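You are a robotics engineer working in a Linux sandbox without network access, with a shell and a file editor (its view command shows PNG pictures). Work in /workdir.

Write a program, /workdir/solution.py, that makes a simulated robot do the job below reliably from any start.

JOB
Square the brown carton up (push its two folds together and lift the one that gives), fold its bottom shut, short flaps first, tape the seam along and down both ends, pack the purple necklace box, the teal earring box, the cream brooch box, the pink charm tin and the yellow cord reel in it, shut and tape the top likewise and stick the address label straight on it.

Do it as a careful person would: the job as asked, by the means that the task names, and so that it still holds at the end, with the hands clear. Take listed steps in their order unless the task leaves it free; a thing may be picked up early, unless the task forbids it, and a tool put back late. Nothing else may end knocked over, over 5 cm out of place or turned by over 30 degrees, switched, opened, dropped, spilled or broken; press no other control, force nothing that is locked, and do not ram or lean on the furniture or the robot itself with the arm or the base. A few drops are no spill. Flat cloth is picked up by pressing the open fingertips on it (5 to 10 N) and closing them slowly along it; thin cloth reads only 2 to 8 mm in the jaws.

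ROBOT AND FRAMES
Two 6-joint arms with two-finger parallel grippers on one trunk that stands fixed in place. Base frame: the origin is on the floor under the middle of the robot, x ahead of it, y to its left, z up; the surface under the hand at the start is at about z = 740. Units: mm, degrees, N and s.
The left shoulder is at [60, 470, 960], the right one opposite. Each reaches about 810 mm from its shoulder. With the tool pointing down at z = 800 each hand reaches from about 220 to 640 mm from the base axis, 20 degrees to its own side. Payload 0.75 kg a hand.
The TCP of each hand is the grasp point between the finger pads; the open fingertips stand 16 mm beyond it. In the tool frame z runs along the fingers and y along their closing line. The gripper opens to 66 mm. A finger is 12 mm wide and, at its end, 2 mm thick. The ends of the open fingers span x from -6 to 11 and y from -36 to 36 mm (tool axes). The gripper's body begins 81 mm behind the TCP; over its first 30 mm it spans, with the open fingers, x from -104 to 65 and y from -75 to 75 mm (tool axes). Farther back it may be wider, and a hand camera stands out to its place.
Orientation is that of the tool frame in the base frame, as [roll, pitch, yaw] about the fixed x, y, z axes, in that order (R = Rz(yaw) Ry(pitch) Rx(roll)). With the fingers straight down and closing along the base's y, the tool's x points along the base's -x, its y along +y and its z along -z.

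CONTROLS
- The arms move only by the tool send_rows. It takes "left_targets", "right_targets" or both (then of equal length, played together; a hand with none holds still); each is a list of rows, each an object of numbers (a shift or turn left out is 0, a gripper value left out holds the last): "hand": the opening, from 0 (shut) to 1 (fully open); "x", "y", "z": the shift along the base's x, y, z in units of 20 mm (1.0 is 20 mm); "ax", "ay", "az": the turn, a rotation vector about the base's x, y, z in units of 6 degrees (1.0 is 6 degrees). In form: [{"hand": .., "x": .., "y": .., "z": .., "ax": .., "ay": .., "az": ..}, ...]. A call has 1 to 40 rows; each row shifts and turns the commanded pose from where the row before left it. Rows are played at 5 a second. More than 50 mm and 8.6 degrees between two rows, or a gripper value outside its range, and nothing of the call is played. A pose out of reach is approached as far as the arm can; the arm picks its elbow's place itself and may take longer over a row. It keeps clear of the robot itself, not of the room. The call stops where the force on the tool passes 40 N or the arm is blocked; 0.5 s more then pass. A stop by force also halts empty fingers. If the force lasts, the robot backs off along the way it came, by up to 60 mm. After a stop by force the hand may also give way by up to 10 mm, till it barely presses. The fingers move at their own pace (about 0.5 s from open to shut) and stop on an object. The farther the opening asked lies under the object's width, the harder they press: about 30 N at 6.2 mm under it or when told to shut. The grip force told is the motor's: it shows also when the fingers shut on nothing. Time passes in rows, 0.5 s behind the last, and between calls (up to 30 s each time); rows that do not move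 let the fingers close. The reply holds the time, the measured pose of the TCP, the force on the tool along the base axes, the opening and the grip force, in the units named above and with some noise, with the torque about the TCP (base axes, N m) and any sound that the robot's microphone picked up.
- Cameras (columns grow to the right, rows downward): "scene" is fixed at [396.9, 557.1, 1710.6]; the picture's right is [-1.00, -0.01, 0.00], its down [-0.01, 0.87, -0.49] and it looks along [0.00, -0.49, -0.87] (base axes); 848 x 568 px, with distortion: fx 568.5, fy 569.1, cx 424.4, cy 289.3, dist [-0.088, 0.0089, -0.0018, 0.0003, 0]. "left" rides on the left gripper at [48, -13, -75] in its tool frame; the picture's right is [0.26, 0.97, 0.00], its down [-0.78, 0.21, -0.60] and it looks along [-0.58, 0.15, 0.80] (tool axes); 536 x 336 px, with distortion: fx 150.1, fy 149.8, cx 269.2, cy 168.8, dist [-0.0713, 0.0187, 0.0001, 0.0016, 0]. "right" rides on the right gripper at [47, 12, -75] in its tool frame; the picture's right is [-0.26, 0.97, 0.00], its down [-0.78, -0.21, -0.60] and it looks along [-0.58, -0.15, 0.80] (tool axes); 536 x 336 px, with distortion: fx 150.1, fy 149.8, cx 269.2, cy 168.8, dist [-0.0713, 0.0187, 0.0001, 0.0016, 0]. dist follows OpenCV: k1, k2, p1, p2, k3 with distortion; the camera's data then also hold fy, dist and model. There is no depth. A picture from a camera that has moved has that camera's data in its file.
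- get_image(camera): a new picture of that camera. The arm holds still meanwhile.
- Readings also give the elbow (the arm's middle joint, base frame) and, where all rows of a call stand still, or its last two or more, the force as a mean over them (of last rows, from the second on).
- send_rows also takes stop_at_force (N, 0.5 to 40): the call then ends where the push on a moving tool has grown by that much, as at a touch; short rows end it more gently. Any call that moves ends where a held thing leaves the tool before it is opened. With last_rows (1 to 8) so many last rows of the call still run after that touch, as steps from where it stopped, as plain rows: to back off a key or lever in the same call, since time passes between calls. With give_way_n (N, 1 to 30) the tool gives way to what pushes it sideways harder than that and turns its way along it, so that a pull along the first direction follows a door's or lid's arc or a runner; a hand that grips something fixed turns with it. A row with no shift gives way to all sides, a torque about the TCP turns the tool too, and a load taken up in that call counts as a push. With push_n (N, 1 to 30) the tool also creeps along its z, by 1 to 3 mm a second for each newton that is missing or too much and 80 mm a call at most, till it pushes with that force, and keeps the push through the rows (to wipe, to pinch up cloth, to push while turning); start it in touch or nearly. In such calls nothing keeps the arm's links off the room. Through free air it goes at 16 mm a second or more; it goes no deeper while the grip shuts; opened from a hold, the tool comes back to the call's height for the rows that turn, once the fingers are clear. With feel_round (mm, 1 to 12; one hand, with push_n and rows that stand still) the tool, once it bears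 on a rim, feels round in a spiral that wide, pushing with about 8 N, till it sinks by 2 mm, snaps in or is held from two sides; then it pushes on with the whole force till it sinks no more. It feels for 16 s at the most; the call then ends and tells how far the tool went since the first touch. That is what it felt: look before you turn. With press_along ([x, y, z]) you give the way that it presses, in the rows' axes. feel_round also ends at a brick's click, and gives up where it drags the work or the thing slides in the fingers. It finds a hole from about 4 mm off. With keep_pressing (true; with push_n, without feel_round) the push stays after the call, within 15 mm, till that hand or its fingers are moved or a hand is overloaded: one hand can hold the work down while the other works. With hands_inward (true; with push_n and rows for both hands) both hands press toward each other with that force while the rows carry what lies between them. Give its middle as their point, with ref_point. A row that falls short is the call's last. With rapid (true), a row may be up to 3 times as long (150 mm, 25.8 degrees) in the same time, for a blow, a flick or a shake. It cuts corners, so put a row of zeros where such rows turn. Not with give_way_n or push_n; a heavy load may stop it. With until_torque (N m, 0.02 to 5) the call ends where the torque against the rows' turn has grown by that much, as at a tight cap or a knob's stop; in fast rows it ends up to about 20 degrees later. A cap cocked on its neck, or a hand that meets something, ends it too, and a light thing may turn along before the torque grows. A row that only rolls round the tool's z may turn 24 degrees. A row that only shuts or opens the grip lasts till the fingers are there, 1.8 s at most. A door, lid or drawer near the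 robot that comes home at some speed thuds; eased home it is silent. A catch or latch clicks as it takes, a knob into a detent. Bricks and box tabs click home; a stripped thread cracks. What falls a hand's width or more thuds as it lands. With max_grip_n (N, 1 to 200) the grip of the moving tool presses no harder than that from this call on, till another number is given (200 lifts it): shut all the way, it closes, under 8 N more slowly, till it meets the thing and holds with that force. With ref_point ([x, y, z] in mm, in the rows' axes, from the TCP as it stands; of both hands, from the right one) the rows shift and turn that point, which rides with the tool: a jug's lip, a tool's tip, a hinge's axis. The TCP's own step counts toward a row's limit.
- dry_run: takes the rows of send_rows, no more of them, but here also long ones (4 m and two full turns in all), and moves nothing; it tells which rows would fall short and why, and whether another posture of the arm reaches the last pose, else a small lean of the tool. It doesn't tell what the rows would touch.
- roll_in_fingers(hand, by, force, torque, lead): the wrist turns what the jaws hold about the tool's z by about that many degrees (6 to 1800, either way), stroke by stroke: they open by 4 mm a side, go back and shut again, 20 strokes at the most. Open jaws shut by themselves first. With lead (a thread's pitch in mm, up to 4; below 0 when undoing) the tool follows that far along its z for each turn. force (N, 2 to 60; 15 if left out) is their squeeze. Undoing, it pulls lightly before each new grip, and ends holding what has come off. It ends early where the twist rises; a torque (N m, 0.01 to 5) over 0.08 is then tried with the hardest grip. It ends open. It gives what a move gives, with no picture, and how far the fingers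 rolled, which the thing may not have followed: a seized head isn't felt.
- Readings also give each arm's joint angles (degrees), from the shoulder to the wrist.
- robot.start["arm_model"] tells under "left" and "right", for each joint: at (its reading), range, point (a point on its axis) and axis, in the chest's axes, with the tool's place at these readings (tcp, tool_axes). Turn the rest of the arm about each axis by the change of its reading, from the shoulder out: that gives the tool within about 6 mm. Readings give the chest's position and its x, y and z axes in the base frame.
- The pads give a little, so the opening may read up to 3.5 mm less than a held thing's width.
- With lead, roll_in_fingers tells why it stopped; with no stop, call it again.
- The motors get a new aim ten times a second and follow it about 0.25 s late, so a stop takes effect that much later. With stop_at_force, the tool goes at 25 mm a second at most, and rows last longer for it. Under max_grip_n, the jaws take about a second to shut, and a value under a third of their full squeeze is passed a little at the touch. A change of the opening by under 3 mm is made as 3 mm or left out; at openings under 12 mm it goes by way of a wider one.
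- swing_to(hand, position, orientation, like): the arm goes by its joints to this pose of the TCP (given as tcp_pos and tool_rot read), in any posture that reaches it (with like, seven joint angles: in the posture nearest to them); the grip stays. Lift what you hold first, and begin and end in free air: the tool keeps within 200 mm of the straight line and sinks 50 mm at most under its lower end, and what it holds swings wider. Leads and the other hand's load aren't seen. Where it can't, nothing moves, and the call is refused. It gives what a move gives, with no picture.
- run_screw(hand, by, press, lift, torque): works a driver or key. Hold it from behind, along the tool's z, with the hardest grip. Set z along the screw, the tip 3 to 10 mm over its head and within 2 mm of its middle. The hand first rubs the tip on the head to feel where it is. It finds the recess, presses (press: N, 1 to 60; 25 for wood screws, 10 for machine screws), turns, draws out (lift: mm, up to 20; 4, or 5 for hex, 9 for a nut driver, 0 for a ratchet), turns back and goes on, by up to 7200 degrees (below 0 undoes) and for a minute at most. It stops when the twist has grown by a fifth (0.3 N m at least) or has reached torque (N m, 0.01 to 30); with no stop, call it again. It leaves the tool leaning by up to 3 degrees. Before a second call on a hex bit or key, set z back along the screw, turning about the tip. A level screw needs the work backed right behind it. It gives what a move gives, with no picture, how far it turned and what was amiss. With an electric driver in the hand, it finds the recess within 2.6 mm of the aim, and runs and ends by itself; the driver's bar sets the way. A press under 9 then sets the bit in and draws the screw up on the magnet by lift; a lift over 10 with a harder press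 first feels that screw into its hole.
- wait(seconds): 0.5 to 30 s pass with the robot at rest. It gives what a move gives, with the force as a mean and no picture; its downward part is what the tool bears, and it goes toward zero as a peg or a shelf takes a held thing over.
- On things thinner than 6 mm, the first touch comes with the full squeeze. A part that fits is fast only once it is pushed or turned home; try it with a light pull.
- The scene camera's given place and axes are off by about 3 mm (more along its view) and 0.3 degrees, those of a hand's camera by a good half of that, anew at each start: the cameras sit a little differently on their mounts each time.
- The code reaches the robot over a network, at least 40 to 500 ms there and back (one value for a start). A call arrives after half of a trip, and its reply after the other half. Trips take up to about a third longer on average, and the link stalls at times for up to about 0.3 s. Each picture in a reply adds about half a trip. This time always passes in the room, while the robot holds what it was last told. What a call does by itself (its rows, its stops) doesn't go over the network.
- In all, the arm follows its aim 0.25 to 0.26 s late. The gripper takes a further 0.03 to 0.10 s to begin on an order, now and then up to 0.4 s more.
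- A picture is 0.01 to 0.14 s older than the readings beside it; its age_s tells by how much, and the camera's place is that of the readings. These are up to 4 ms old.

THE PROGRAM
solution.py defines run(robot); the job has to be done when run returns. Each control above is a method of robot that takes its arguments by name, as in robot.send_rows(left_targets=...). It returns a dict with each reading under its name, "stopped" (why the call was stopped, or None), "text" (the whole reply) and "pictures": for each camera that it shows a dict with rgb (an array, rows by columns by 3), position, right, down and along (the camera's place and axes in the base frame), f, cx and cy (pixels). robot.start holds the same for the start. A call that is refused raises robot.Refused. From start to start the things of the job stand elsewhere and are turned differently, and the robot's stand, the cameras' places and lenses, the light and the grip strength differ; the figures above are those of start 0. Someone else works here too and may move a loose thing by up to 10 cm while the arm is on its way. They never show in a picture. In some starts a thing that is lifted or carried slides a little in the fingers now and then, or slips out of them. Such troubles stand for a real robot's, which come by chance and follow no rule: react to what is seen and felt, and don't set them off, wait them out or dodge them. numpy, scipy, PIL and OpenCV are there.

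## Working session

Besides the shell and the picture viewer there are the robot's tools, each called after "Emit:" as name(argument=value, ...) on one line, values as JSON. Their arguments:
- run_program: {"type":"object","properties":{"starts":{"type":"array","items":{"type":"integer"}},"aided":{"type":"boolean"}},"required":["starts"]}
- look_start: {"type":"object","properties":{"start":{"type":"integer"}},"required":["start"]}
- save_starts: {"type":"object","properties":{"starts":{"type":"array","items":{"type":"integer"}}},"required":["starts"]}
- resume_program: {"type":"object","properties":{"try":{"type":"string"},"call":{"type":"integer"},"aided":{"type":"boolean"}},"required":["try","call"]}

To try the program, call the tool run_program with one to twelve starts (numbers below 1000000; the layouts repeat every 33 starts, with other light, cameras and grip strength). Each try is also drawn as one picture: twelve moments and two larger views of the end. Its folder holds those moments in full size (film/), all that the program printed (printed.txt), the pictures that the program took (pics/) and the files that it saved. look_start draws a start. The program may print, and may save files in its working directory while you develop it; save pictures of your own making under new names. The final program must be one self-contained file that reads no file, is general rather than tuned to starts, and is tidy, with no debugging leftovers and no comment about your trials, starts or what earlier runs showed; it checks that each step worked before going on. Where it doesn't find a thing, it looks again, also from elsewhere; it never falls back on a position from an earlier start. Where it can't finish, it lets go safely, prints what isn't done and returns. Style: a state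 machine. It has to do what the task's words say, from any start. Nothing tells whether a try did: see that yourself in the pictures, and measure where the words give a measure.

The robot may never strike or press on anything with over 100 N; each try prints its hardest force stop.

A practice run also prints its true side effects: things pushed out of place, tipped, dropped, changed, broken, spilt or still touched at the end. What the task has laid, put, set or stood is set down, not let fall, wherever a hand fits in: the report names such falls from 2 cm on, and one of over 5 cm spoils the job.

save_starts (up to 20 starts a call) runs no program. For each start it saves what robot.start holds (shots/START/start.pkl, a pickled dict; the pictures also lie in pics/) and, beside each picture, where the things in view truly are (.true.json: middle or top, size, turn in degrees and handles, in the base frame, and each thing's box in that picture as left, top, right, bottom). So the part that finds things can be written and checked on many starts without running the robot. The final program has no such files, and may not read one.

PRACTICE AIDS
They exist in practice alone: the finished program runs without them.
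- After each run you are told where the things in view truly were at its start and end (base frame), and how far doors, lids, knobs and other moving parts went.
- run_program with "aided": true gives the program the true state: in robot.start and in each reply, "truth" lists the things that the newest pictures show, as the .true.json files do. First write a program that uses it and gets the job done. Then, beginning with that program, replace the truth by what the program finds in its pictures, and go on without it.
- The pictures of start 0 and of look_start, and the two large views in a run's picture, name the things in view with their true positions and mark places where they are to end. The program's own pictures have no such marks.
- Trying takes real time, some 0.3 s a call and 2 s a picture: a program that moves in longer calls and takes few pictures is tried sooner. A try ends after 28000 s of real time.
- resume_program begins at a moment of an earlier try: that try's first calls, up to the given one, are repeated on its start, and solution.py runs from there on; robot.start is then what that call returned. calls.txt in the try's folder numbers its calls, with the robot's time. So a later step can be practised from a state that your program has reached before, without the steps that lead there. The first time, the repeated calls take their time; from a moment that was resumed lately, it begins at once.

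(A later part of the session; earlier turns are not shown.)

```bash
cd /workdir/src; sed -n 1,400p job.py
```

```text
from sight import *

# ---------------------------------------------------------------- the job

PARK = {side: watching(side, (370, 0, 830), 380) for side in SIDE}
GAZES = (((330, 260, 1000), 50, -60, -120), ((240, 260, 1000), 30, 0, 60), ((300, 380, 1040), 38, 0, 0), ((420, 400, 950), 0, 0, 180),
         ((500, 280, 920), 45, -60, -120), ((300, 90, 1040), 32, 0, 0), ((510, 110, 910), 30, -90, 60), ((250, -30, 910), 50, 0, 0),
         ((250, 110, 910), 30, 90, 60), ((300, 60, 1000), 10, 0, 150))
WORK, SEAM = vec(368, -40), -33.0
PACKING = vec(360, 20)
FLOOR = TABLE + 8
SLOTS = dict(zip(GOODS, ((28, 0, 0), (-29, 32, 0), (-29, -32, 0), (0, 28, 32), (0, -28, 30))))       # along, across, up
OPENING = ((15, 14, 23), (25, 9, 23), (35, 5, 24), (45, 2, 26), (60, 0, 30), (80, 0, 35), (100, 0, 40))   # corner, squeeze, lean
LANDING = ((112, None, 42, 42), (124, None, 45, 45), (136, None, 48, 48), (124, 36, 48, 48), (114, 28, 45, 46),
           (106, 20, 41, 44), (100, 12, 37, 42), (96, 6, 35, 42), (92, 2.5, 35, 42))                   # corner, roll, leans
GUN_GRIP = place((-4, 0, 16), (-38, -17, -26), aim(leaning(-X, 40), x=X))
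RIM = LENGTH / 2 + CARD + ROLLER_RADIUS          # from the carton's middle to the roller's on an end wall
FAR_SLANT, NEAR_SLANT = 205.0, 124.0
MOST_TRIES = 4
DABS = (47, 9, -9, -28, -47)
TAPE_TRIES = ((0, 0), (0, 4), (14, 2), (-14, 2))         # how far off the seam, and how much harder


class Job:
    """The state machine. Each state does one step and names the next; check looks at the carton and finds what it needs."""

    def __init__(self, hands, eyes):
        self.hands, self.eyes, self.room, self.arm = hands, eyes, hands.room, hands.arm
        self.things = self.room.things
        self.state = "survey"
        self.homes, self.taped, self.packed, self.labelled = {}, [], [], False
        self.tries = collections.Counter()

    def step(self):
        stage = self.state, len(self.taped), len(self.packed)
        self.tries[stage] += self.state not in ("check", "recover")
        try:
            self.state = "give_up" if self.tries[stage] > MOST_TRIES else getattr(self, self.state)()
        except Trouble as trouble:
            print(f"{self.state}: {trouble}")
            self.state = "give_up" if self.state in ("check", "recover") else "recover"

    def check(self):
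        """Looks at the carton and names the step that it needs next."""
        carton = self.watch()
        if abs(carton.T[2, 2]) < 0.7:
            if self.taped:
                return "stand_upright"
            return "stand_up" if carton.corner > 55 else "square" if self.room_at_folds(carton) >= 3 else "make_room"
        end = upper(carton)
        short, long = (min(carton.flaps[end, wall] for wall in pair) for pair in (SHORT, LONG))
        off, askew = gap(seam_frame(carton), pose((*WORK, seam_frame(carton)[2, 3]), rot(Z, SEAM)))
        if end in self.taped:
            return "flip" if end == BOTTOM else "finish" if self.labelled else "fetch_label"
        if end == TOP and len(self.packed) < len(GOODS):
            return "spread" if max(carton.flaps[end, wall] for wall in LONG) > -45 else "pack"
        if long < 30:
            return "fold_short" if short < 84 else "turn" if end == BOTTOM and (off > 25 or askew > 8) else "fold_long"
        return "line_up" if off > 15 or askew > 3 else "fetch_gun"

    def recover(self):
        """Stops pressing, lets go of the carton and draws both hands back."""
        hands = self.hands
        for arm in self.arm.values():
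            if not arm.load and arm.jaws < 12 and arm.squeeze > 5:
                hands.grip(**{arm.side: 25})
        hands.move(push={side: 0 * Z for side in SIDE}, least=3)
        for side, arm in self.arm.items():
            ways = [shifted(arm.goal, way * 40) for way in (unit(Z - arm.goal[:3, 2] + 1e-6), Z, -arm.goal[:3, 2], Y * SIDE[side])]
            way, room = best(ways, lambda T: self.rate({side: [T]}), 5)
            if room > -100:
                hands.move(**{side: way}, step=8)
        return "return_gun" if self.arm["right"].load else "check"

    @property
    def carton(self):
        return self.things["carton"]

    def expect(self, T=None, corner=None, **flaps):
        """Notes what has become of the carton."""
        self.things["carton"] = carton = self.carton.copy(T, corner)
        carton.flaps.update({(upper(carton), wall): angle for wall, angle in flaps.items()})

    def goals(self, *sides):
        return {side: self.arm[side].goal for side in sides or SIDE}

    def rate(self, ways, but=(), opening=None):
        return self.room.rate(ways, but, opening)

    def watch(self, *sides):
        """The hands that are free stand back and look at the carton."""
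        target = self.carton.T[:3, 3] * [1, 1, 0] + Z * min(self.carton.T[2, 3] + 30, 860)
        self.hands.travel(**{side: watching(side, target) for side in sides or SIDE}, jaws={side: 0 for side in sides or SIDE})
        return self.eyes.carton()

    def approach(self, poses, opening):
        """Brings the hands near the carton, and makes sure that it is still where it was."""
        carton = self.carton
        self.hands.travel(**poses, jaws={side: opening for side in poses})
        off, askew = gap(self.eyes.carton().T, carton.T)
        if off > 12 or askew > 5:
            raise Trouble("the carton has been moved")
        self.things["carton"] = carton

    def sight(self, side, name, hover):
        """Looks at a thing from close by, again if it is not where it was."""
        thing = self.things[name]
        for _ in range(3):
            before = thing.T
            self.hands.travel(**{side: hover(thing)}, jaws={side: OPEN})
            self.eyes.thing(name, side)
            if gap(before, thing.T)[0] < 20:
                break
        return thing

    def overlook(self, side, thing):
        """A pose from which a hand sees a thing from close by."""
        p = thing.T[:3, 3]
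        ways = [(rot(Z, turn) @ level(shoulder(side) - p), lean) for lean in (10, 25, 40) for turn in (0, 90 * SIDE[side], -90 * SIDE[side])]
        poses = [place(Z * 150, p, aim(leaning(way, lean), x=-way * sign)) for way, lean in ways for sign in (1, -1)]
        return best(poses, lambda T: self.rate({side: [T]}, (), OPEN), 15)[0]

    def survey(self):
        """Both hands look at the table from many poses, to learn where they truly are and where the things lie."""
        views = []
        self.things["unknown"] = Thing("unknown", np.eye(4), [block((235, 700), (-700, 540), (TABLE, 835))])
        for k in range(len(GAZES)):
            self.hands.travel(left=gaze("left", *GAZES[k]), right=gaze("right", *GAZES[k - len(GAZES) // 2]), jaws={side: 0 for side in SIDE})
            views += self.eyes.look(*SIDE, *["scene"] * (k in (2, 7)))
        del self.things["unknown"]
        self.eyes.survey(views)
        self.homes = {name: thing.T for name, thing in self.things.items()}
        return "check"

    # ------------------------------------------------------------ squaring up

    def room_at_folds(self, carton):
        """How much room the hands have to get under the folds of the flat carton."""
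        low = {side: TABLE + 2 for side in SIDE}
        ways = together([lifted(hooks(carton, (23, 23), 24, low), 60), hooks(carton, (23, 23), 24, low)])
        return self.rate(ways, ("table", "carton"), OPEN)

    def make_room(self):
        """Slides the flat carton to where both folds can be got at."""
        carton = self.carton
        middle, yaw = carton.T[:3, 3], heading(carton.T[:3, 0])
        places = [shifted(turn_about(middle, Z, turn - yaw) @ carton.T, vec(x, y, middle[2]) - middle)
                  for x in range(380, 520, 20) for y in range(-110, 50, 10) for turn in range(60, 121, 10)]
        places.sort(key=lambda T: np.dot(gap(carton.T, T), (1, 3)))

        def rate(T):
            moved = carton.copy(T)
            space = self.room.space(moved.boxes(), ("carton",))
            return space - 100 if space < 8 else self.room_at_folds(moved)

        goal, _ = best(places, rate, 9)
        self.slide(goal, middle * [1, 1, 0] + Z * (TABLE + 10), level(carton.T[:3, 0]) * 110, 40)
        return "check"

    def slide(self, goal, middle, apart, above):
        """Both hands press on the carton, to either side of its middle, and slide it over the table."""
        hands = self.hands
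        moves = [blend(self.carton.T, goal, s) @ inv(self.carton.T) for s in np.linspace(0, 1, 6)]

        def ways(choice):
            out = {}
            for side, (lean, roll) in zip(SIDE, choice):
                way = apart * SIDE[side]
                T = fingertips(middle + way, aim(leaning(way, lean), x=-way) @ rot(Z, roll))
                out[side] = [shifted(T, Z * above)] + [M @ T for M in moves]
            return out

        stances = [(lean, roll) for lean in (7, 15, 23) for roll in (0, 90, -90)]
        left, right = ([stance for stance in stances if self.rate({side: ways((stance, stance))[side]}, ("carton", "table"), 20) > 6] or stances[-3:]
                       for side in SIDE)
        choice, room = best([(a, b) for a in left for b in right], lambda choice: self.rate(ways(choice), ("carton", "table"), 20), 8)
        self.note(choice, room)
        poses = ways(choice)
        self.approach(ends(poses, 0), 20)
        hands.move(**ends(poses, 1), step=8, rest=0)
        hands.move(push={side: -Z * 14 for side in SIDE}, least=3)
        hands.move(**{side: way[2:] for side, way in poses.items()}, step=8, turn=3)
        hands.move(**lifted(self.goals(), above), push={side: 0 * Z for side in SIDE}, step=12)
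        self.expect(goal)

    def square(self):
        """Pushes the two folds together, lifts them as they give, bends the tube past square and lays it down."""
        hands, flat = self.hands, self.carton
        along = level(flat.T[:3, 0])
        inward = {side: -along * SIDE[side] for side in SIDE}

        def edges():
            return {side: apply(self.arm[side].at, EDGE) for side in SIDE}

        def squeeze(force, down=0):
            return {side: inward[side] * force - Z * down * (side == "left") for side in SIDE}

        def hooked(tube):
            apart, wanted = (np.linalg.norm(both["left"] - both["right"]) for both in (edges(), folds(tube)))
            if apart < wanted - 18:
                raise Trouble("a hand has slipped off its fold")

        start = hooks(flat, (23, 23), 24, {side: TABLE for side in SIDE})
        self.approach(lifted(start, 50), OPEN)
        hands.free(**lifted(start, 18), step=12)
        hands.touch(**lifted(start, 8), way=-Z, most=20)
        table = {side: p[2] for side, p in edges().items()}
        heights = {"left": table["left"] - 1, "right": table["right"] + 3.5}
        hands.move(right=hooks(flat, (23, 23), 24, heights)["right"], step=4)
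        for _ in range(4):
            rise = {side: 0.6 * (heights[side] - p[2]) for side, p in edges().items()}
            hands.move(**{side: shifted(T, inward[side] * 3 + Z * rise[side]) for side, T in self.goals().items()}, step=3, rest=2)
            self.note(edges())
        hands.move(push=squeeze(12, 3), least=4)
        self.note(edges())
        toward = -level(flat.T[:3, 2])
        for force in (16, 20, 24):
            hands.move(left=shifted(self.arm["left"].goal, toward * 3), right=shifted(self.arm["right"].goal, toward * 3 + Z * 5),
                       push=squeeze(force, 3), least=4)
        self.note("pinched", table, edges())
        hooked(flat)
        floor = np.mean(list(table.values())) - 1.5
        middle = sum(edges().values()) / 2

        def raised(corner, lift=0.0):
            tube = lying(Z * (floor + lift), along, corner, even_roll(corner))
            return tube.copy(shifted(tube.T, (middle - tube.T[:3, 3]) * [1, 1, 0]))

        for corner, force, lean in OPENING:
            hands.move(**hooks(raised(corner), (lean, lean), -5), push=squeeze(force), step=6, turn=3, rest=0)
            self.note(corner, np.linalg.norm(edges()["left"] - edges()["right"]) - np.linalg.norm(folds(raised(corner))["left"] - folds(raised(corner))["right"]))
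            hooked(raised(corner))

        def landing(crease):
            tubes = [lying(vec(*crease, floor + 4 * (corner > 120)), Y, corner, roll or even_roll(corner)) for corner, roll, *_ in LANDING]
            return tubes, [hooks(tube, step[2:], -5) for tube, step in zip(tubes, LANDING)]

        def rate(crease):
            tubes, poses = landing(crease)
            away = {side: shifted(T, Y * SIDE[side] * 20) for side, T in poses[-1].items()}
            return min(self.room.space(tubes[-1].boxes(), ("carton",)) - 10, self.rate(together(poses[2::3] + [away]), ("table", "carton"), OPEN))

        crease, _ = best([(x, y) for y in range(-140, -250, -15) for x in (470, 490, 450)], rate, 10)
        tubes, poses = landing(crease)
        here, there = raised(100, 8), lying(vec(*crease, floor + 8), Y, 100, even_roll(100))
        carry = [hooks(here.copy(blend(here.T, there.T, s)), (40, 40), -5) for s in np.linspace(0, 1, 6)]
        hands.move(**together(carry + poses[:3]), step=6, turn=3, rest=15)
        hands.move(**together(poses[3:]), step=6, turn=3)
        hands.move(left=shifted(self.arm["left"].goal, Y * 20), step=4)
        hands.move(left=shifted(self.arm["left"].goal, Z * 80), right=shifted(self.arm["right"].goal, -Y * 45), step=6)
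        self.things["carton"] = lying(vec(*crease, TABLE + CARD), Y, 82, 0)
        return "check"

    def upend(self, end, among, goals, staggers):
        """Takes the lying carton by two flaps at the end that faces the robot, and stands it with that end up."""
        hands, carton = self.hands, self.carton
        walls = {side: carton.facing(Y * SIDE[side], among) for side in SIDE}
        up = max((sign * axis for axis in np.eye(3)[:2] for sign in (1, -1)), key=lambda axis: carton.T[2, :3] @ axis)

        def grips(carton, pitch, stagger, depth=18):
            way = carton.T[:3, :3] @ up
            flaps = {side: carton.flap(end, wall, 0) for side, wall in walls.items()}
            return {side: pose(apply(F, Z * (FLAP - depth)) + way * stagger * SIDE[side], aim(-F[:3, 2] * cosd(pitch) - way * sind(pitch), x=-way))
                    for side, F in flaps.items()}

        def plan(goal, pitch, stagger):
            path = tumble(carton.copy(corner=90), goal)
            grip, R = grips(carton, pitch, stagger), aim(-Z, x=-goal[:3, :3] @ up)
            leave = [{side: pose(T[:3, 3], R) for side, T in grips(path[-1], 0, stagger, depth).items()} for depth in (10, -30)]
            return [{side: backed(T, 45) for side, T in grip.items()}, grip], [grips(step, pitch, stagger) for step in path], leave

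        def rate(choice):
            space = self.room.space(carton.copy(choice[0]).boxes(), ("carton",))
            return space - 100 if space < 10 else self.rate(together(sum(plan(*choice), [])), ("carton",), 40)

        choice, room = best([(goal, pitch, stagger) for goal in goals for pitch in (30, 36, 22) for stagger in staggers], rate, 10)
        self.note(choice[0][:3, 3], choice[1:], room)
        (near, grip), way, leave = plan(*choice)
        self.approach(near, 40)
        hands.free(**grip, step=10)
        hands.grip(left=0, right=0)
        self.note("jaws", [arm.jaws for arm in self.arm.values()])
        hands.move(**together(way[:-1]), step=12, turn=4, rest=0)
        hands.move(**way[-1], step=4)
        hands.grip(left=30, right=30)
        self.expect(choice[0], 90)
        hands.move(**together(leave), step=10, turn=5)
        return "check"

    def stand_up(self):
        return self.upend(BOTTOM, SHORT, [standing((350, -15), 90, BOTTOM)], [0])

    # ------------------------------------------------------------ folding

    def fold(self, choices, singly, jointly, force, but):
        """Bends two facing flaps in: one by one, with the other hand bracing the carton, and then both on together."""
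        hands, carton = self.hands, self.carton
        end = upper(carton)

        def at(choice, angle, out=0.0, up=0.0):
            poses = {}
            for side, (wall, leans, aside, x) in choice.items():
                outward = carton.wall(wall)[:3, 1]
                R = aim(rot(outward, aside) @ leaning(outward, np.interp(angle, *leans)), x=x)
                radius = np.interp(angle, (0, 25, 45, 90, 165), (44, 46, 52, 48, 40))
                T = on_flap(carton, wall, angle, radius, R) if angle >= 0 else shifted(on_flap(carton, wall, angle, FLAP, R), -Z * (FLAP - radius))
                poses[side] = shifted(T, outward * out + Z * up)
            return poses

        def bend(sides, start, stop, force, **options):
            poses = together([at(choice, angle) for angle in np.linspace(start, stop, 2 + round(abs(stop - start)) // 12)])
            hands.move(**{side: poses[side] for side in sides}, **options,
                       push={side: -carton.flap(end, choice[side][0], stop)[:3, 1] * force for side in sides})

        def rate(choice):
            poses = [at(choice, first, 28, 55), at(choice, first, 20)] + [at(choice, angle) for angle in np.linspace(first, jointly or singly, 6)]
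            return min(self.rate(together(poses), but, 0), self.rate(together([at(choice, 0, 12, -50)]), but, 0))

        first = min(0, *(carton.flaps[end, wall] for wall, *_ in choices[0].values()))
        choice, room = best(choices, rate, 5 if jointly else 8)
        self.note([c[2] for c in choice.values()], room)
        self.approach(at(choice, first, 28, 55), 0)
        hands.free(**at(choice, first, 20), step=12)
        if first < -10:
            bend(SIDE, first, -10, 1, step=8, rest=0)
        for side in SIDE:
            brace = other(side)
            hands.move(**{side: at(choice, 0, 12)[side], brace: at(choice, 0, 12, -50)[brace]}, step=12, rest=0)
            hands.move(**{side: at(choice, 0)[side], brace: at(choice, 0, 1, -50)[brace]}, step=6, rest=0)
            bend([side], 0, 35, force / 2, step=6, rest=0)
            bend([side], 35, singly, force, step=8, rest=5 if jointly else 15)
            self.eyes.carton(keep=False)
            bend([side], singly, 20, 0, step=14, rest=0)
            hands.move(**{side: at(choice, 0, 12)[side], brace: at(choice, 0, 12, -50)[brace]}, step=12, rest=0)
        if jointly:
            hands.move(**at(choice, 0, 12), step=12, rest=0)
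            bend(SIDE, 20, 90, force / 2, step=8, rest=0)
            bend(SIDE, 90, jointly, force, step=8, rest=30)
            self.eyes.carton(keep=False)
            bend(SIDE, jointly, 50, 0, step=12, rest=0)
        hands.move(**at(choice, 0, 20, 50))

    def fold_short(self):
        """Bends both short flaps far in, so that they come to rest shut."""
        carton = self.carton
        walls = {side: carton.facing(vec(-0.5, 1, 0) * SIDE[side], SHORT) for side in SIDE}
        crease = np.cross(Z, carton.wall(walls["left"])[:3, 1])
        crease *= np.sign(crease @ -X)
        leans = (90, 140, 175), (15, 0, -6)
        self.fold([{"left": (walls["left"], leans, left, crease * a), "right": (walls["right"], leans, right, crease * b)}
                   for right in (4, -4, 15, -15, 25, -25) for left in (4, -4) for a in (1, -1) for b in (1, -1)],
                  88, 165, 3, SHORT + GOODS)
        self.expect(**{wall: 90.0 for wall in SHORT})
        return "check"

    def turn(self):
        """Turns the standing carton by its near long flap till the seam points away from the robot."""
        hands, carton = self.hands, self.carton
        wall = carton.facing(-X, LONG)
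        F = carton.flap(BOTTOM, wall)
        goal = turn_about(carton.T[:3, 3], Z, wrap(SEAM - 90 - heading(carton.wall(wall)[:3, 1]))) @ carton.T
        goal[:2, 3] = WORK

        def way(lean):
            grip = pose(apply(F, Z * (FLAP - 15)), aim(leaning(np.cross(Z, F[:3, 1]), lean), x=-np.cross(Z, F[:3, 1])))
            poses = [blend(shifted(carton.T, Z), shifted(goal, Z), s) @ inv(carton.T) @ grip for s in np.linspace(0, 1, 10)]
            return [shifted(grip, Z * 50), grip] + poses + [shifted(poses[-1], Z * 45)]

        lean, _ = best((0, -10, -20, 10), lambda lean: self.rate({"right": way(lean)}, ("carton",), 40), 10)
        poses = way(lean)
        self.approach({"right": poses[0]}, 40)
        hands.free(right=poses[1], step=10)
        hands.grip(right=0)
        hands.move(right=poses[2:-1], step=10, turn=4)
        hands.grip(right=40)
        hands.move(right=poses[-1])
        self.expect(goal)
        return "check"

    def fold_long(self):
        """Folds both long flaps down on the short ones; they spring half open again."""
        carton = self.carton
        walls = {side: carton.facing(Y * SIDE[side], LONG) for side in SIDE}
        toward = -seam_frame(carton)[:3, 0]
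        leans = (0, 90), (20, 35)
        self.fold([{"left": (walls["left"], leans, left, toward), "right": (walls["right"], leans, right, toward)}
                   for left in (0, -10, -18, 10) for right in (0, 12, -12)],
                  96, None, 4.5 if upper(carton) == BOTTOM else 6, ("carton",) + GOODS)
        self.expect(**{wall: 45.0 for wall in LONG})
        return "check"

    def line_up(self):
        """Slides the shut carton to where the gun can reach both its ends."""
        carton, seam = self.carton, seam_frame(self.carton)
        goal = pose((*WORK, seam[2, 3]), rot(Z, SEAM))
        self.slide(goal @ inv(seam) @ carton.T, seam[:3, 3], seam[:3, 1] * 52, 60)
        return "check"

    # ------------------------------------------------------------ taping
```

```bash
cd /workdir/src; sed -n 400,760p job.py
```

```text
    def fetch_gun(self):
        hands, arm = self.hands, self.arm["right"]
        gun = self.sight("right", "gun", lambda gun: shifted(gun.T @ GUN_GRIP, Z * 130))
        grip = gun.T @ GUN_GRIP
        hands.travel(right=shifted(grip, Z * 70), jaws={"right": OPEN})
        hands.free(right=shifted(grip, Z * 12), step=12, within=4)
        hands.touch(-Z, 21, right=shifted(grip, Z * 6))
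        hands.move(right=shifted(arm.at, Z * 1.5), step=4)
        hands.grip(right=0)
        arm.load, arm.hold = gun, inv(arm.at) @ gun.T
        hands.move(right=shifted(arm.goal, Z * 40), step=8, rest=0)
        arm.weight = 4.0
        hands.move(right=shifted(arm.goal, Z * 120), step=12)
        self.eyes.held("right")
        return "hold_flaps"

    def press(self, T, above):
        """The left hand comes down on the carton and stays there, pressing."""
        self.hands.travel(left=shifted(T, Z * above), jaws={"left": OPEN})
        self.hands.move(left=T, step=8, rest=0)
        self.hands.move(push={"left": -Z * 20}, least=3)

    def let_up(self):
        self.hands.move(left=shifted(self.arm["left"].goal, Z * 25), push={"left": 0 * Z}, step=10)

    def hold_flaps(self):
        poses = [seam_frame(self.carton) @ fingertips((-60, 0, 0), aim(leaning(-X, lean), x=X)) for lean in (25, 30, 35)]
        self.press(best(poses, lambda T: self.rate({"left": [shifted(T, Z * 85), T]}, ("carton",), OPEN), 4)[0], 85)
        self.expect(**{wall: 90.0 for wall in LONG})
        self.eyes.carton()
        self.aside = 0.0
        return "tape_far_end"

    def roll(self, *way, along=0.0, down=0.0, step=4, **options):
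        """Takes the gun's roller through places by the seam, pressing so; tells how often tape was heard to come off."""
        hands, seam = self.hands, seam_frame(self.carton) @ pose(Y * self.aside)
        before = hands.heard["rip"]
        hands.move(right=[gun_pose(seam, *place) @ inv(self.arm["right"].hold) for place in way] or None,
                   push={"right": seam[:3, 0] * along - Z * down}, step=step, turn=3, **options)
        self.note("roll", way[-1:], along, down, "rips", hands.heard["rip"] - before, "T", self.arm["right"].torque @ seam[:3, 1])
        return hands.heard["rip"] - before

    def tape_far_end(self):
        """Sticks the tape's end on the far wall and brings it up over the edge."""
        self.hands.travel(right=gun_pose(seam_frame(self.carton), RIM + 30, 40, 190) @ inv(self.arm["right"].hold), step=25)
        self.eyes.held("right")
        for self.aside, more in TAPE_TRIES:
            force = 17 + more
            self.roll((RIM + 25, 0, FAR_SLANT), (RIM + 25, -38, FAR_SLANT), step=12, rest=0)
            heard = self.roll((RIM, -38, FAR_SLANT), along=-force, least=6)
            self.eyes.held("right", ("scene",), keep=False)
            if heard + self.roll((RIM, -10, FAR_SLANT), along=-force, step=3):
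                break
        else:
            raise Trouble("the tape does not stick to the far wall")
        self.roll((RIM, 2, FAR_SLANT), along=-force)
        self.eyes.held("right", ("scene",), keep=False)
        self.roll((RIM - 10, 10, FAR_SLANT), least=4)
        self.eyes.held("right")
        self.roll((RIM + 2, 10, 192), (RIM - 6, 19, 188), (LENGTH / 2, 20, 183), (LENGTH / 2 - 6, 16, 175), rest=0)
        return "tape_seam"

    def lay(self, start, end):
        """Rolls along a stretch of the seam, again if need be, till the tape is heard to stick all the way."""
        slant = lambda along: np.interp(along, (-100, 100), (150, 172))
        wanted, heard, middle = round((start - end) / 20) - 1, 0, self.aside
        for aside in (0, 12, -12):
            self.aside = middle + aside
            self.roll((start, 16, slant(start)), step=12, rest=0)
            heard += self.roll((start, ROLLER_RADIUS, slant(start)), down=10, least=2)
            heard += self.roll((end, ROLLER_RADIUS, slant(end)), down=10, step=3.4)
            if heard >= wanted:
                return
            self.roll((end, 20, slant(end)))
        raise Trouble("the tape does not stick along the seam")

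    def tape_seam(self):
        """Tapes the far half of the seam, moves the holding hand aside and tapes the near half."""
        self.lay(LENGTH / 2 - 6, 22)
        self.let_up()
        self.press(seam_frame(self.carton) @ fingertips((0, 56, 0), aim(leaning(Y, 35), x=-Y)), 25)
        self.eyes.held("right")
        self.lay(22, 10 - LENGTH / 2)
        return "tape_near_end"

    def tape_near_end(self):
        """Rolls the tape down the near wall and draws the gun away till the tape parts."""
        self.roll((10 - LENGTH / 2, 15, 138), least=2)
        self.eyes.held("right")
        self.roll((6 - RIM, 16, 132), (-RIM - 4, 8, NEAR_SLANT), rest=0)
        middle = self.aside
        for aside, more in TAPE_TRIES:
            self.aside, force = middle + aside, 13 + more
            self.roll((-RIM - 5, -6, NEAR_SLANT), rest=0)
            heard = self.roll((-RIM, -6, NEAR_SLANT), along=force, least=5)
            self.eyes.held("right", ("scene",), keep=False)
            if heard + self.roll((-RIM, -46, NEAR_SLANT), along=force, step=3):
                break
            self.roll((-RIM - 8, -46, NEAR_SLANT))
        else:
            raise Trouble("the tape does not stick to the near wall")
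        self.eyes.held("right", ("scene",), keep=False)
        self.roll((-RIM - 25, -25, 132), step=6, rest=0)
        self.roll((-RIM - 30, 20, 142), (-RIM - 10, 60, 155), step=12)
        self.let_up()
        self.taped.append(upper(self.carton))
        return "return_gun"

    def return_gun(self):
        hands, arm = self.hands, self.arm["right"]
        home = self.homes["gun"]
        hands.travel(left=PARK["left"], right=shifted(home @ GUN_GRIP, Z * 80), step=25)
        self.eyes.held("right")
        down = home @ GUN_GRIP
        hands.free(right=shifted(down, Z * 30), step=12, within=4)
        arm.weight = 2.0
        hands.touch(-Z, 24, right=shifted(down, Z * 9))
        hands.move(right=shifted(arm.at, Z * 1.5), step=4)
        arm.load.T, arm.load, arm.weight = home, None, 0.0
        hands.grip(right=OPEN)
        hands.move(right=shifted(arm.goal, Z * 130))
        self.eyes.thing("gun", "right")
        return "check"

    # ------------------------------------------------------------ packing

    def flip(self):
        """Clasps the carton between both hands, turns it straight and lays it on its far end, with its open top toward the robot."""
        hands, carton = self.hands, self.carton
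        askew = heading(seam_frame(carton)[:3, 0])
        turning = [carton.copy(turn_about(carton.T[:3, 3], Z, -askew * s) @ carton.T) for s in np.linspace(0, 1, 5)]
        grips = [clasp(step, tilt) for step, tilt in zip(turning, (30, 24, 16, 8, 4))]

        def path(place):
            return tumble(turning[-1], pose((*place, 0), rot(Y, 90) @ turning[-1].T[:3, :3]))

        def rate(place):
            poses = carried(grips[-1], turning[-1], path(place))
            return min(self.room.space(path(place)[-1].boxes(), ("carton",)), self.rate(together(poses + [withdrawn(poses[-1], 20)]), ("carton",), 40))

        place, room = best([(x, y) for y in (0, -20, -40, 20) for x in (465, 445)], rate, 8)
        self.note(place, room, self.rate(together([withdrawn(grips[0], 25)] + grips), ("carton",), 40))
        poses = carried(grips[-1], turning[-1], path(place))
        self.approach(withdrawn(grips[0], 28), 40)
        hands.free(**withdrawn(grips[0], 9), step=10)
        hands.move(**grips[0], step=4, rest=0)
        hands.move(push=squeezing(grips[0], 7), least=3, rest=0)
        hands.move(**together(grips[1:]), push=squeezing(grips[-1], 13), step=10, turn=4)
        hands.move(**together(poses[:-1]), step=10, turn=4, rest=0)
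        hands.move(**poses[-1], step=4)
        self.expect(path(place)[-1].T)
        hands.move(**withdrawn(poses[-1], 20), push=squeezing(poses[-1], 0), step=4)
        return "check"

    def stand_upright(self):
        turn = 180 * (self.carton.T[2, 0] < 0)
        return self.upend(TOP, LONG, [standing(PACKING - (0, y), SEAM + turn, TOP) for y in range(0, 90, 15)], [55, -55])

    def spread(self):
        """Bends both long flaps far outward, so that they stay open wide enough for the hand."""
        hands, carton = self.hands, self.carton
        walls = {side: carton.facing(Y * SIDE[side], LONG) for side in SIDE}
        outward = {side: carton.wall(wall)[:3, 1] for side, wall in walls.items()}

        def at(out, up, lean=25):
            return {side: fingertips(apply(carton.flap(TOP, wall, 0), (0, out, up)), aim(leaning(outward[side], lean), x=-seam_frame(carton)[:3, 0]))
                    for side, wall in walls.items()}

        def arc(start, end):
            return [at(55 * sind(a) - 3 * cosd(a), 55 * cosd(a) + 3 * sind(a), np.interp(a, (45, 100), (22, 10))) for a in np.linspace(start, end, 6)]

        self.approach(at(-26, 110), 0)
        hands.free(**at(-26, 60), step=12)
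        hands.move(**together([at(0, 54), at(37, 41)]), step=6, push={side: way * 4 for side, way in outward.items()}, rest=0)
        hands.move(**together(arc(45, 118)), step=8, push={side: -Z * 4 for side in SIDE}, rest=35)
        self.eyes.carton(keep=False)
        hands.move(**together(arc(118, 55)), step=12, push={side: 0 * Z for side in SIDE}, rest=0)
        hands.move(**lifted(self.goals(), 70))
        self.expect(**{wall: -66.0 for wall in LONG})
        return "check"

    def pick(self, thing, grip):
        """The left hand takes one of the goods and lifts it."""
        hands, arm = self.hands, self.arm["left"]
        hands.travel(left=shifted(grip, Z * 55), jaws={"left": OPEN})
        hands.free(left=shifted(grip, Z * 22), step=12)
        hands.move(left=grip, step=6)
        hands.grip(left=0, max_grip_n=14, rest=6)
        arm.opening = arm.jaws
        arm.load, arm.hold = thing, inv(arm.at) @ thing.T
        hands.move(left=shifted(grip, Z * 55), step=12)
        self.hands.show('picked', 'l')

    def put(self, way, opening):
        """The left hand takes what it holds down along some poses, lets go and comes back."""
        hands, arm = self.hands, self.arm["left"]
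        hands.travel(left=way[0], step=35)
        hands.free(left=way[1], step=12)
        hands.move(left=way[2:], step=7)
        self.hands.show('down', 'l')
        arm.load.T, arm.load = arm.at @ arm.hold, None
        hands.grip(left=opening, max_grip_n=200)
        hands.move(left=way[::-1], step=12)

    def pack(self):
        """Sets the next of the goods down in the carton, clear of where the short flaps will swing."""
        name = GOODS[len(self.packed)]
        thing = self.sight("left", name, lambda thing: self.overlook("left", thing))
        half, seam = thing.parts[0].half, seam_frame(self.carton)
        along, across, up = SLOTS[name]
        tip = FLOOR + up + 2 * half[2] - 8 - seam[2, 3]

        def grip(yaw, tilt):
            return thing.T @ fingertips(Z * (half[2] - 10), rot(Z, yaw) @ aim(-Z, x=X) @ rot(Y, tilt))

        def way(tilt, sign):
            R = aim(-Z, x=Y * sign) @ rot(Y, tilt)
            return [seam @ fingertips((along * share, across, max(tip, z)), R) for share, z in ((0.4, 55), (0.4, 15), (0.4, -15), (1, -40), (1, -99))]

        yaws = range(0, 360, 30) if thing.parts[0].drum else (0, 180)
        taking = {(yaw, tilt): self.room_to_take(thing, grip(yaw, tilt)) for yaw in yaws for tilt in (0, 10, -10)}
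        if max(taking.values()) < 3:
            return self.bring_near(thing)
        putting = {(tilt, sign): self.rate({"left": way(tilt, sign)}, GOODS + ("bottom flap", "table"), 2 * half[1] + 8) + 3
                   for tilt in (0, 10, -10) for sign in (1, -1)}
        (yaw, tilt, sign), room = best([(yaw, tilt, sign) for tilt, sign in putting for yaw in yaws],
                                       lambda choice: min(taking[choice[:2]], putting[choice[1:]]), 8)
        self.note(name, yaw, tilt, sign, room)
        self.pick(thing, grip(yaw, tilt))
        self.put(way(tilt, sign), 2 * half[1] + 8)
        self.packed.append(name)
        self.eyes.thing(name, "left"); self.note(name, (inv(seam) @ thing.T)[:3, 3], heading((inv(seam) @ thing.T)[:3, 0]))
        return "check"

    def room_to_take(self, thing, grip):
        return self.rate({"left": [shifted(grip, Z * 55), grip]}, (thing.name, "board", "table"), OPEN)

    def ground(self, box):
        """The height of what a box would stand on there; None if it would lie over the board's rim."""
        board = self.things["board"].boxes()[0]
        inside = (np.abs(apply(inv(board.T), box.frame())[:, :2]) < board.half[:2] - 5).all(1)
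        return TABLE + 2 * board.half[2] if inside.all() else None if inside.any() else TABLE

    def bring_near(self, thing):
        """Takes one of the goods that lies too far off with the hand leaning back, and sets it down within reach."""
        box, middle = thing.parts[0], thing.T[:3, 3]
        back = level(shoulder("left") - middle)
        turns = range(0, 360, 30) if box.drum else range(0, 360, 90 if 2 * box.half[0] < 58 else 180)
        grips = []
        for lean, turn, along in itertools.product((15, 20, 25, 30, 35), turns, (0, 25, -25) if box.half[0] > 50 else (0,)):
            R = aim(leaning(back, lean), x=rot(Z, turn) @ thing.T[:3, 0])
            if abs(R[2, 1]) < sind(23):
                grips.append(fingertips(apply(thing.T, (along, 0, box.half[2] - 11 - 10 * abs(R[2, 1]))), R))
        grip, room = best(sorted(grips, key=lambda T: abs(T[2, 1])), lambda T: self.room_to_take(thing, T), 4)
        if room < -4:
            raise Trouble(f"the {thing.name} lies out of reach")

        def spot(x, y):
            T = pose((x, y, 0), thing.T[:3, :3])
            ground = self.ground(box.moved(T))
            return ground and shifted(T, Z * (ground + box.half[2]))

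        def rate(T):
            moved = T @ inv(thing.T)
            return min(self.room.space([box.moved(T)], (thing.name, "board")) - 15, self.room_to_take(thing, moved @ grip),
                       max(self.room_to_take(thing, T @ fingertips(Z * (box.half[2] - 10), aim(-Z, x=X * sign))) for sign in (1, -1)))

        spots = [T for x in range(320, 560, 30) for y in range(200, 480, 30) if (T := spot(x, y)) is not None]
        goal, space = best(sorted(spots, key=lambda T: gap(T, thing.T)[0]), rate, 15)
        down = shifted(goal @ inv(thing.T) @ grip, Z)
        self.note("bring near", thing.name, grip[2, :3], room, goal[:3, 3], space)
        self.pick(thing, grip)
        self.put([shifted(down, Z * 55), shifted(down, Z * 22), down], OPEN)
        return "pack"

    # ------------------------------------------------------------ labelling

    def fetch_label(self):
        """Pinches the end of the label that stands out from the feeder, and peels it off."""
        hands = self.hands
        label = self.sight("right", "label", lambda label: self.overlook("right", label))

        def way(choice):
            grip = label.T @ pinch(*choice)
            return [backed(grip, 45), grip, shifted(grip, label.T[:3, :3] @ vec(-8, 0, 20)), shifted(grip, Z * 90)]

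        choices = [(pitch, slant, sign) for pitch in (45, 55, 62, 70) for slant in (-25, -35, -15, -45, 0, -55, 25, 45) for sign in (-1, 1)]
        self.pinched, room = best(choices, lambda choice: self.rate({"right": way(choice)}, ("label",), 46), 6)
        self.note(self.pinched, room)
        near, grip, *away = way(self.pinched)
        hands.travel(right=near, jaws={"right": 46})
        hands.free(right=backed(grip, 25), step=10)
        hands.move(right=grip, step=6)
        self.eyes.label()
        hands.grip(right=0, rest=6)
        self.eyes.label()
        hands.move(right=away, step=6)
        self.eyes.label()
        return "lay_label"

    def lay_label(self):
        """Lets the label's hanging end touch the carton and lays the rest out from there."""
        hands, seam = self.hands, seam_frame(self.carton)
        _, slant, sign = self.pinched

        def way(place):
            return [place @ shifted(pinch(40, slant, sign), vec(99 - 99 * cosd(a), 0, 99 * sind(a) + 3)) for a in (70, 55, 45, 35, 25, 15, 5)]

        places = [seam @ pose(Y * 26 * side, rot(Z, turn)) for turn in (180, 0) for side in (1, -1)]
        self.place, room = best(places, lambda place: self.rate({"right": way(place)}, ("label",), 0), 4)
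        self.note(inv(seam) @ self.place, room)
        poses = way(self.place)
        hands.travel(right=shifted(poses[0], Z * 20), step=25, but=("label",))
        for T in poses:
            hands.free(right=T, step=6)
            self.eyes.label(self.place)
        return "stick_label"

    def stick_label(self):
        """The left hand pins the label while the right one lets go, and then smooths it down from end to end."""
        hands, place = self.hands, self.place

        def on(along, choice, up=0.0):
            toward, lean, sign = choice
            return place @ fingertips((along, 0, up), aim(leaning(rot(Z, toward) @ X, lean), x=X * sign))

        choice, room = best([(toward, lean, sign) for toward in (0, 180) for lean in (22, 15) for sign in (1, -1)],
                            lambda choice: self.rate({"left": [on(25, choice, 50), on(52, choice), on(-52, choice)]}, ("carton", "label"), 36), 6)
        self.note(choice, room)
        hands.travel(left=on(25, choice, 40), jaws={"left": 36}, but=("label",))
        hands.free(left=on(25, choice, 12), step=10)
        hands.move(left=on(25, choice), step=4, rest=0)
        hands.move(push={"left": -Z * 10}, least=4)
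        self.eyes.label(place)
        hands.move(right=shifted(self.arm["right"].goal, Z * 5), jaws={"right": 16}, rest=4)
        self.eyes.label(place)
        hands.move(right=[shifted(self.arm["right"].goal, place[:3, :3] @ d) for d in (vec(-20, 0, 0), vec(-45, 0, 8), vec(-60, 0, 50))], step=4)
        self.eyes.label(place)
        hands.travel(right=PARK["right"], but=("label",))
        for along in DABS:
            hands.move(left=shifted(self.arm["left"].goal, Z * 12), push={"left": 0 * Z}, step=6, rest=0)
            hands.move(left=[on(along, choice, 12), on(along, choice)], step=10, rest=0)
            hands.move(push={"left": -Z * 12}, least=3)
        hands.move(left=shifted(self.arm["left"].goal, Z * 50), push={"left": 0 * Z}, step=10)
        self.eyes.label(place, ('scene', 'left'))
        self.labelled = True
        return "check"
```

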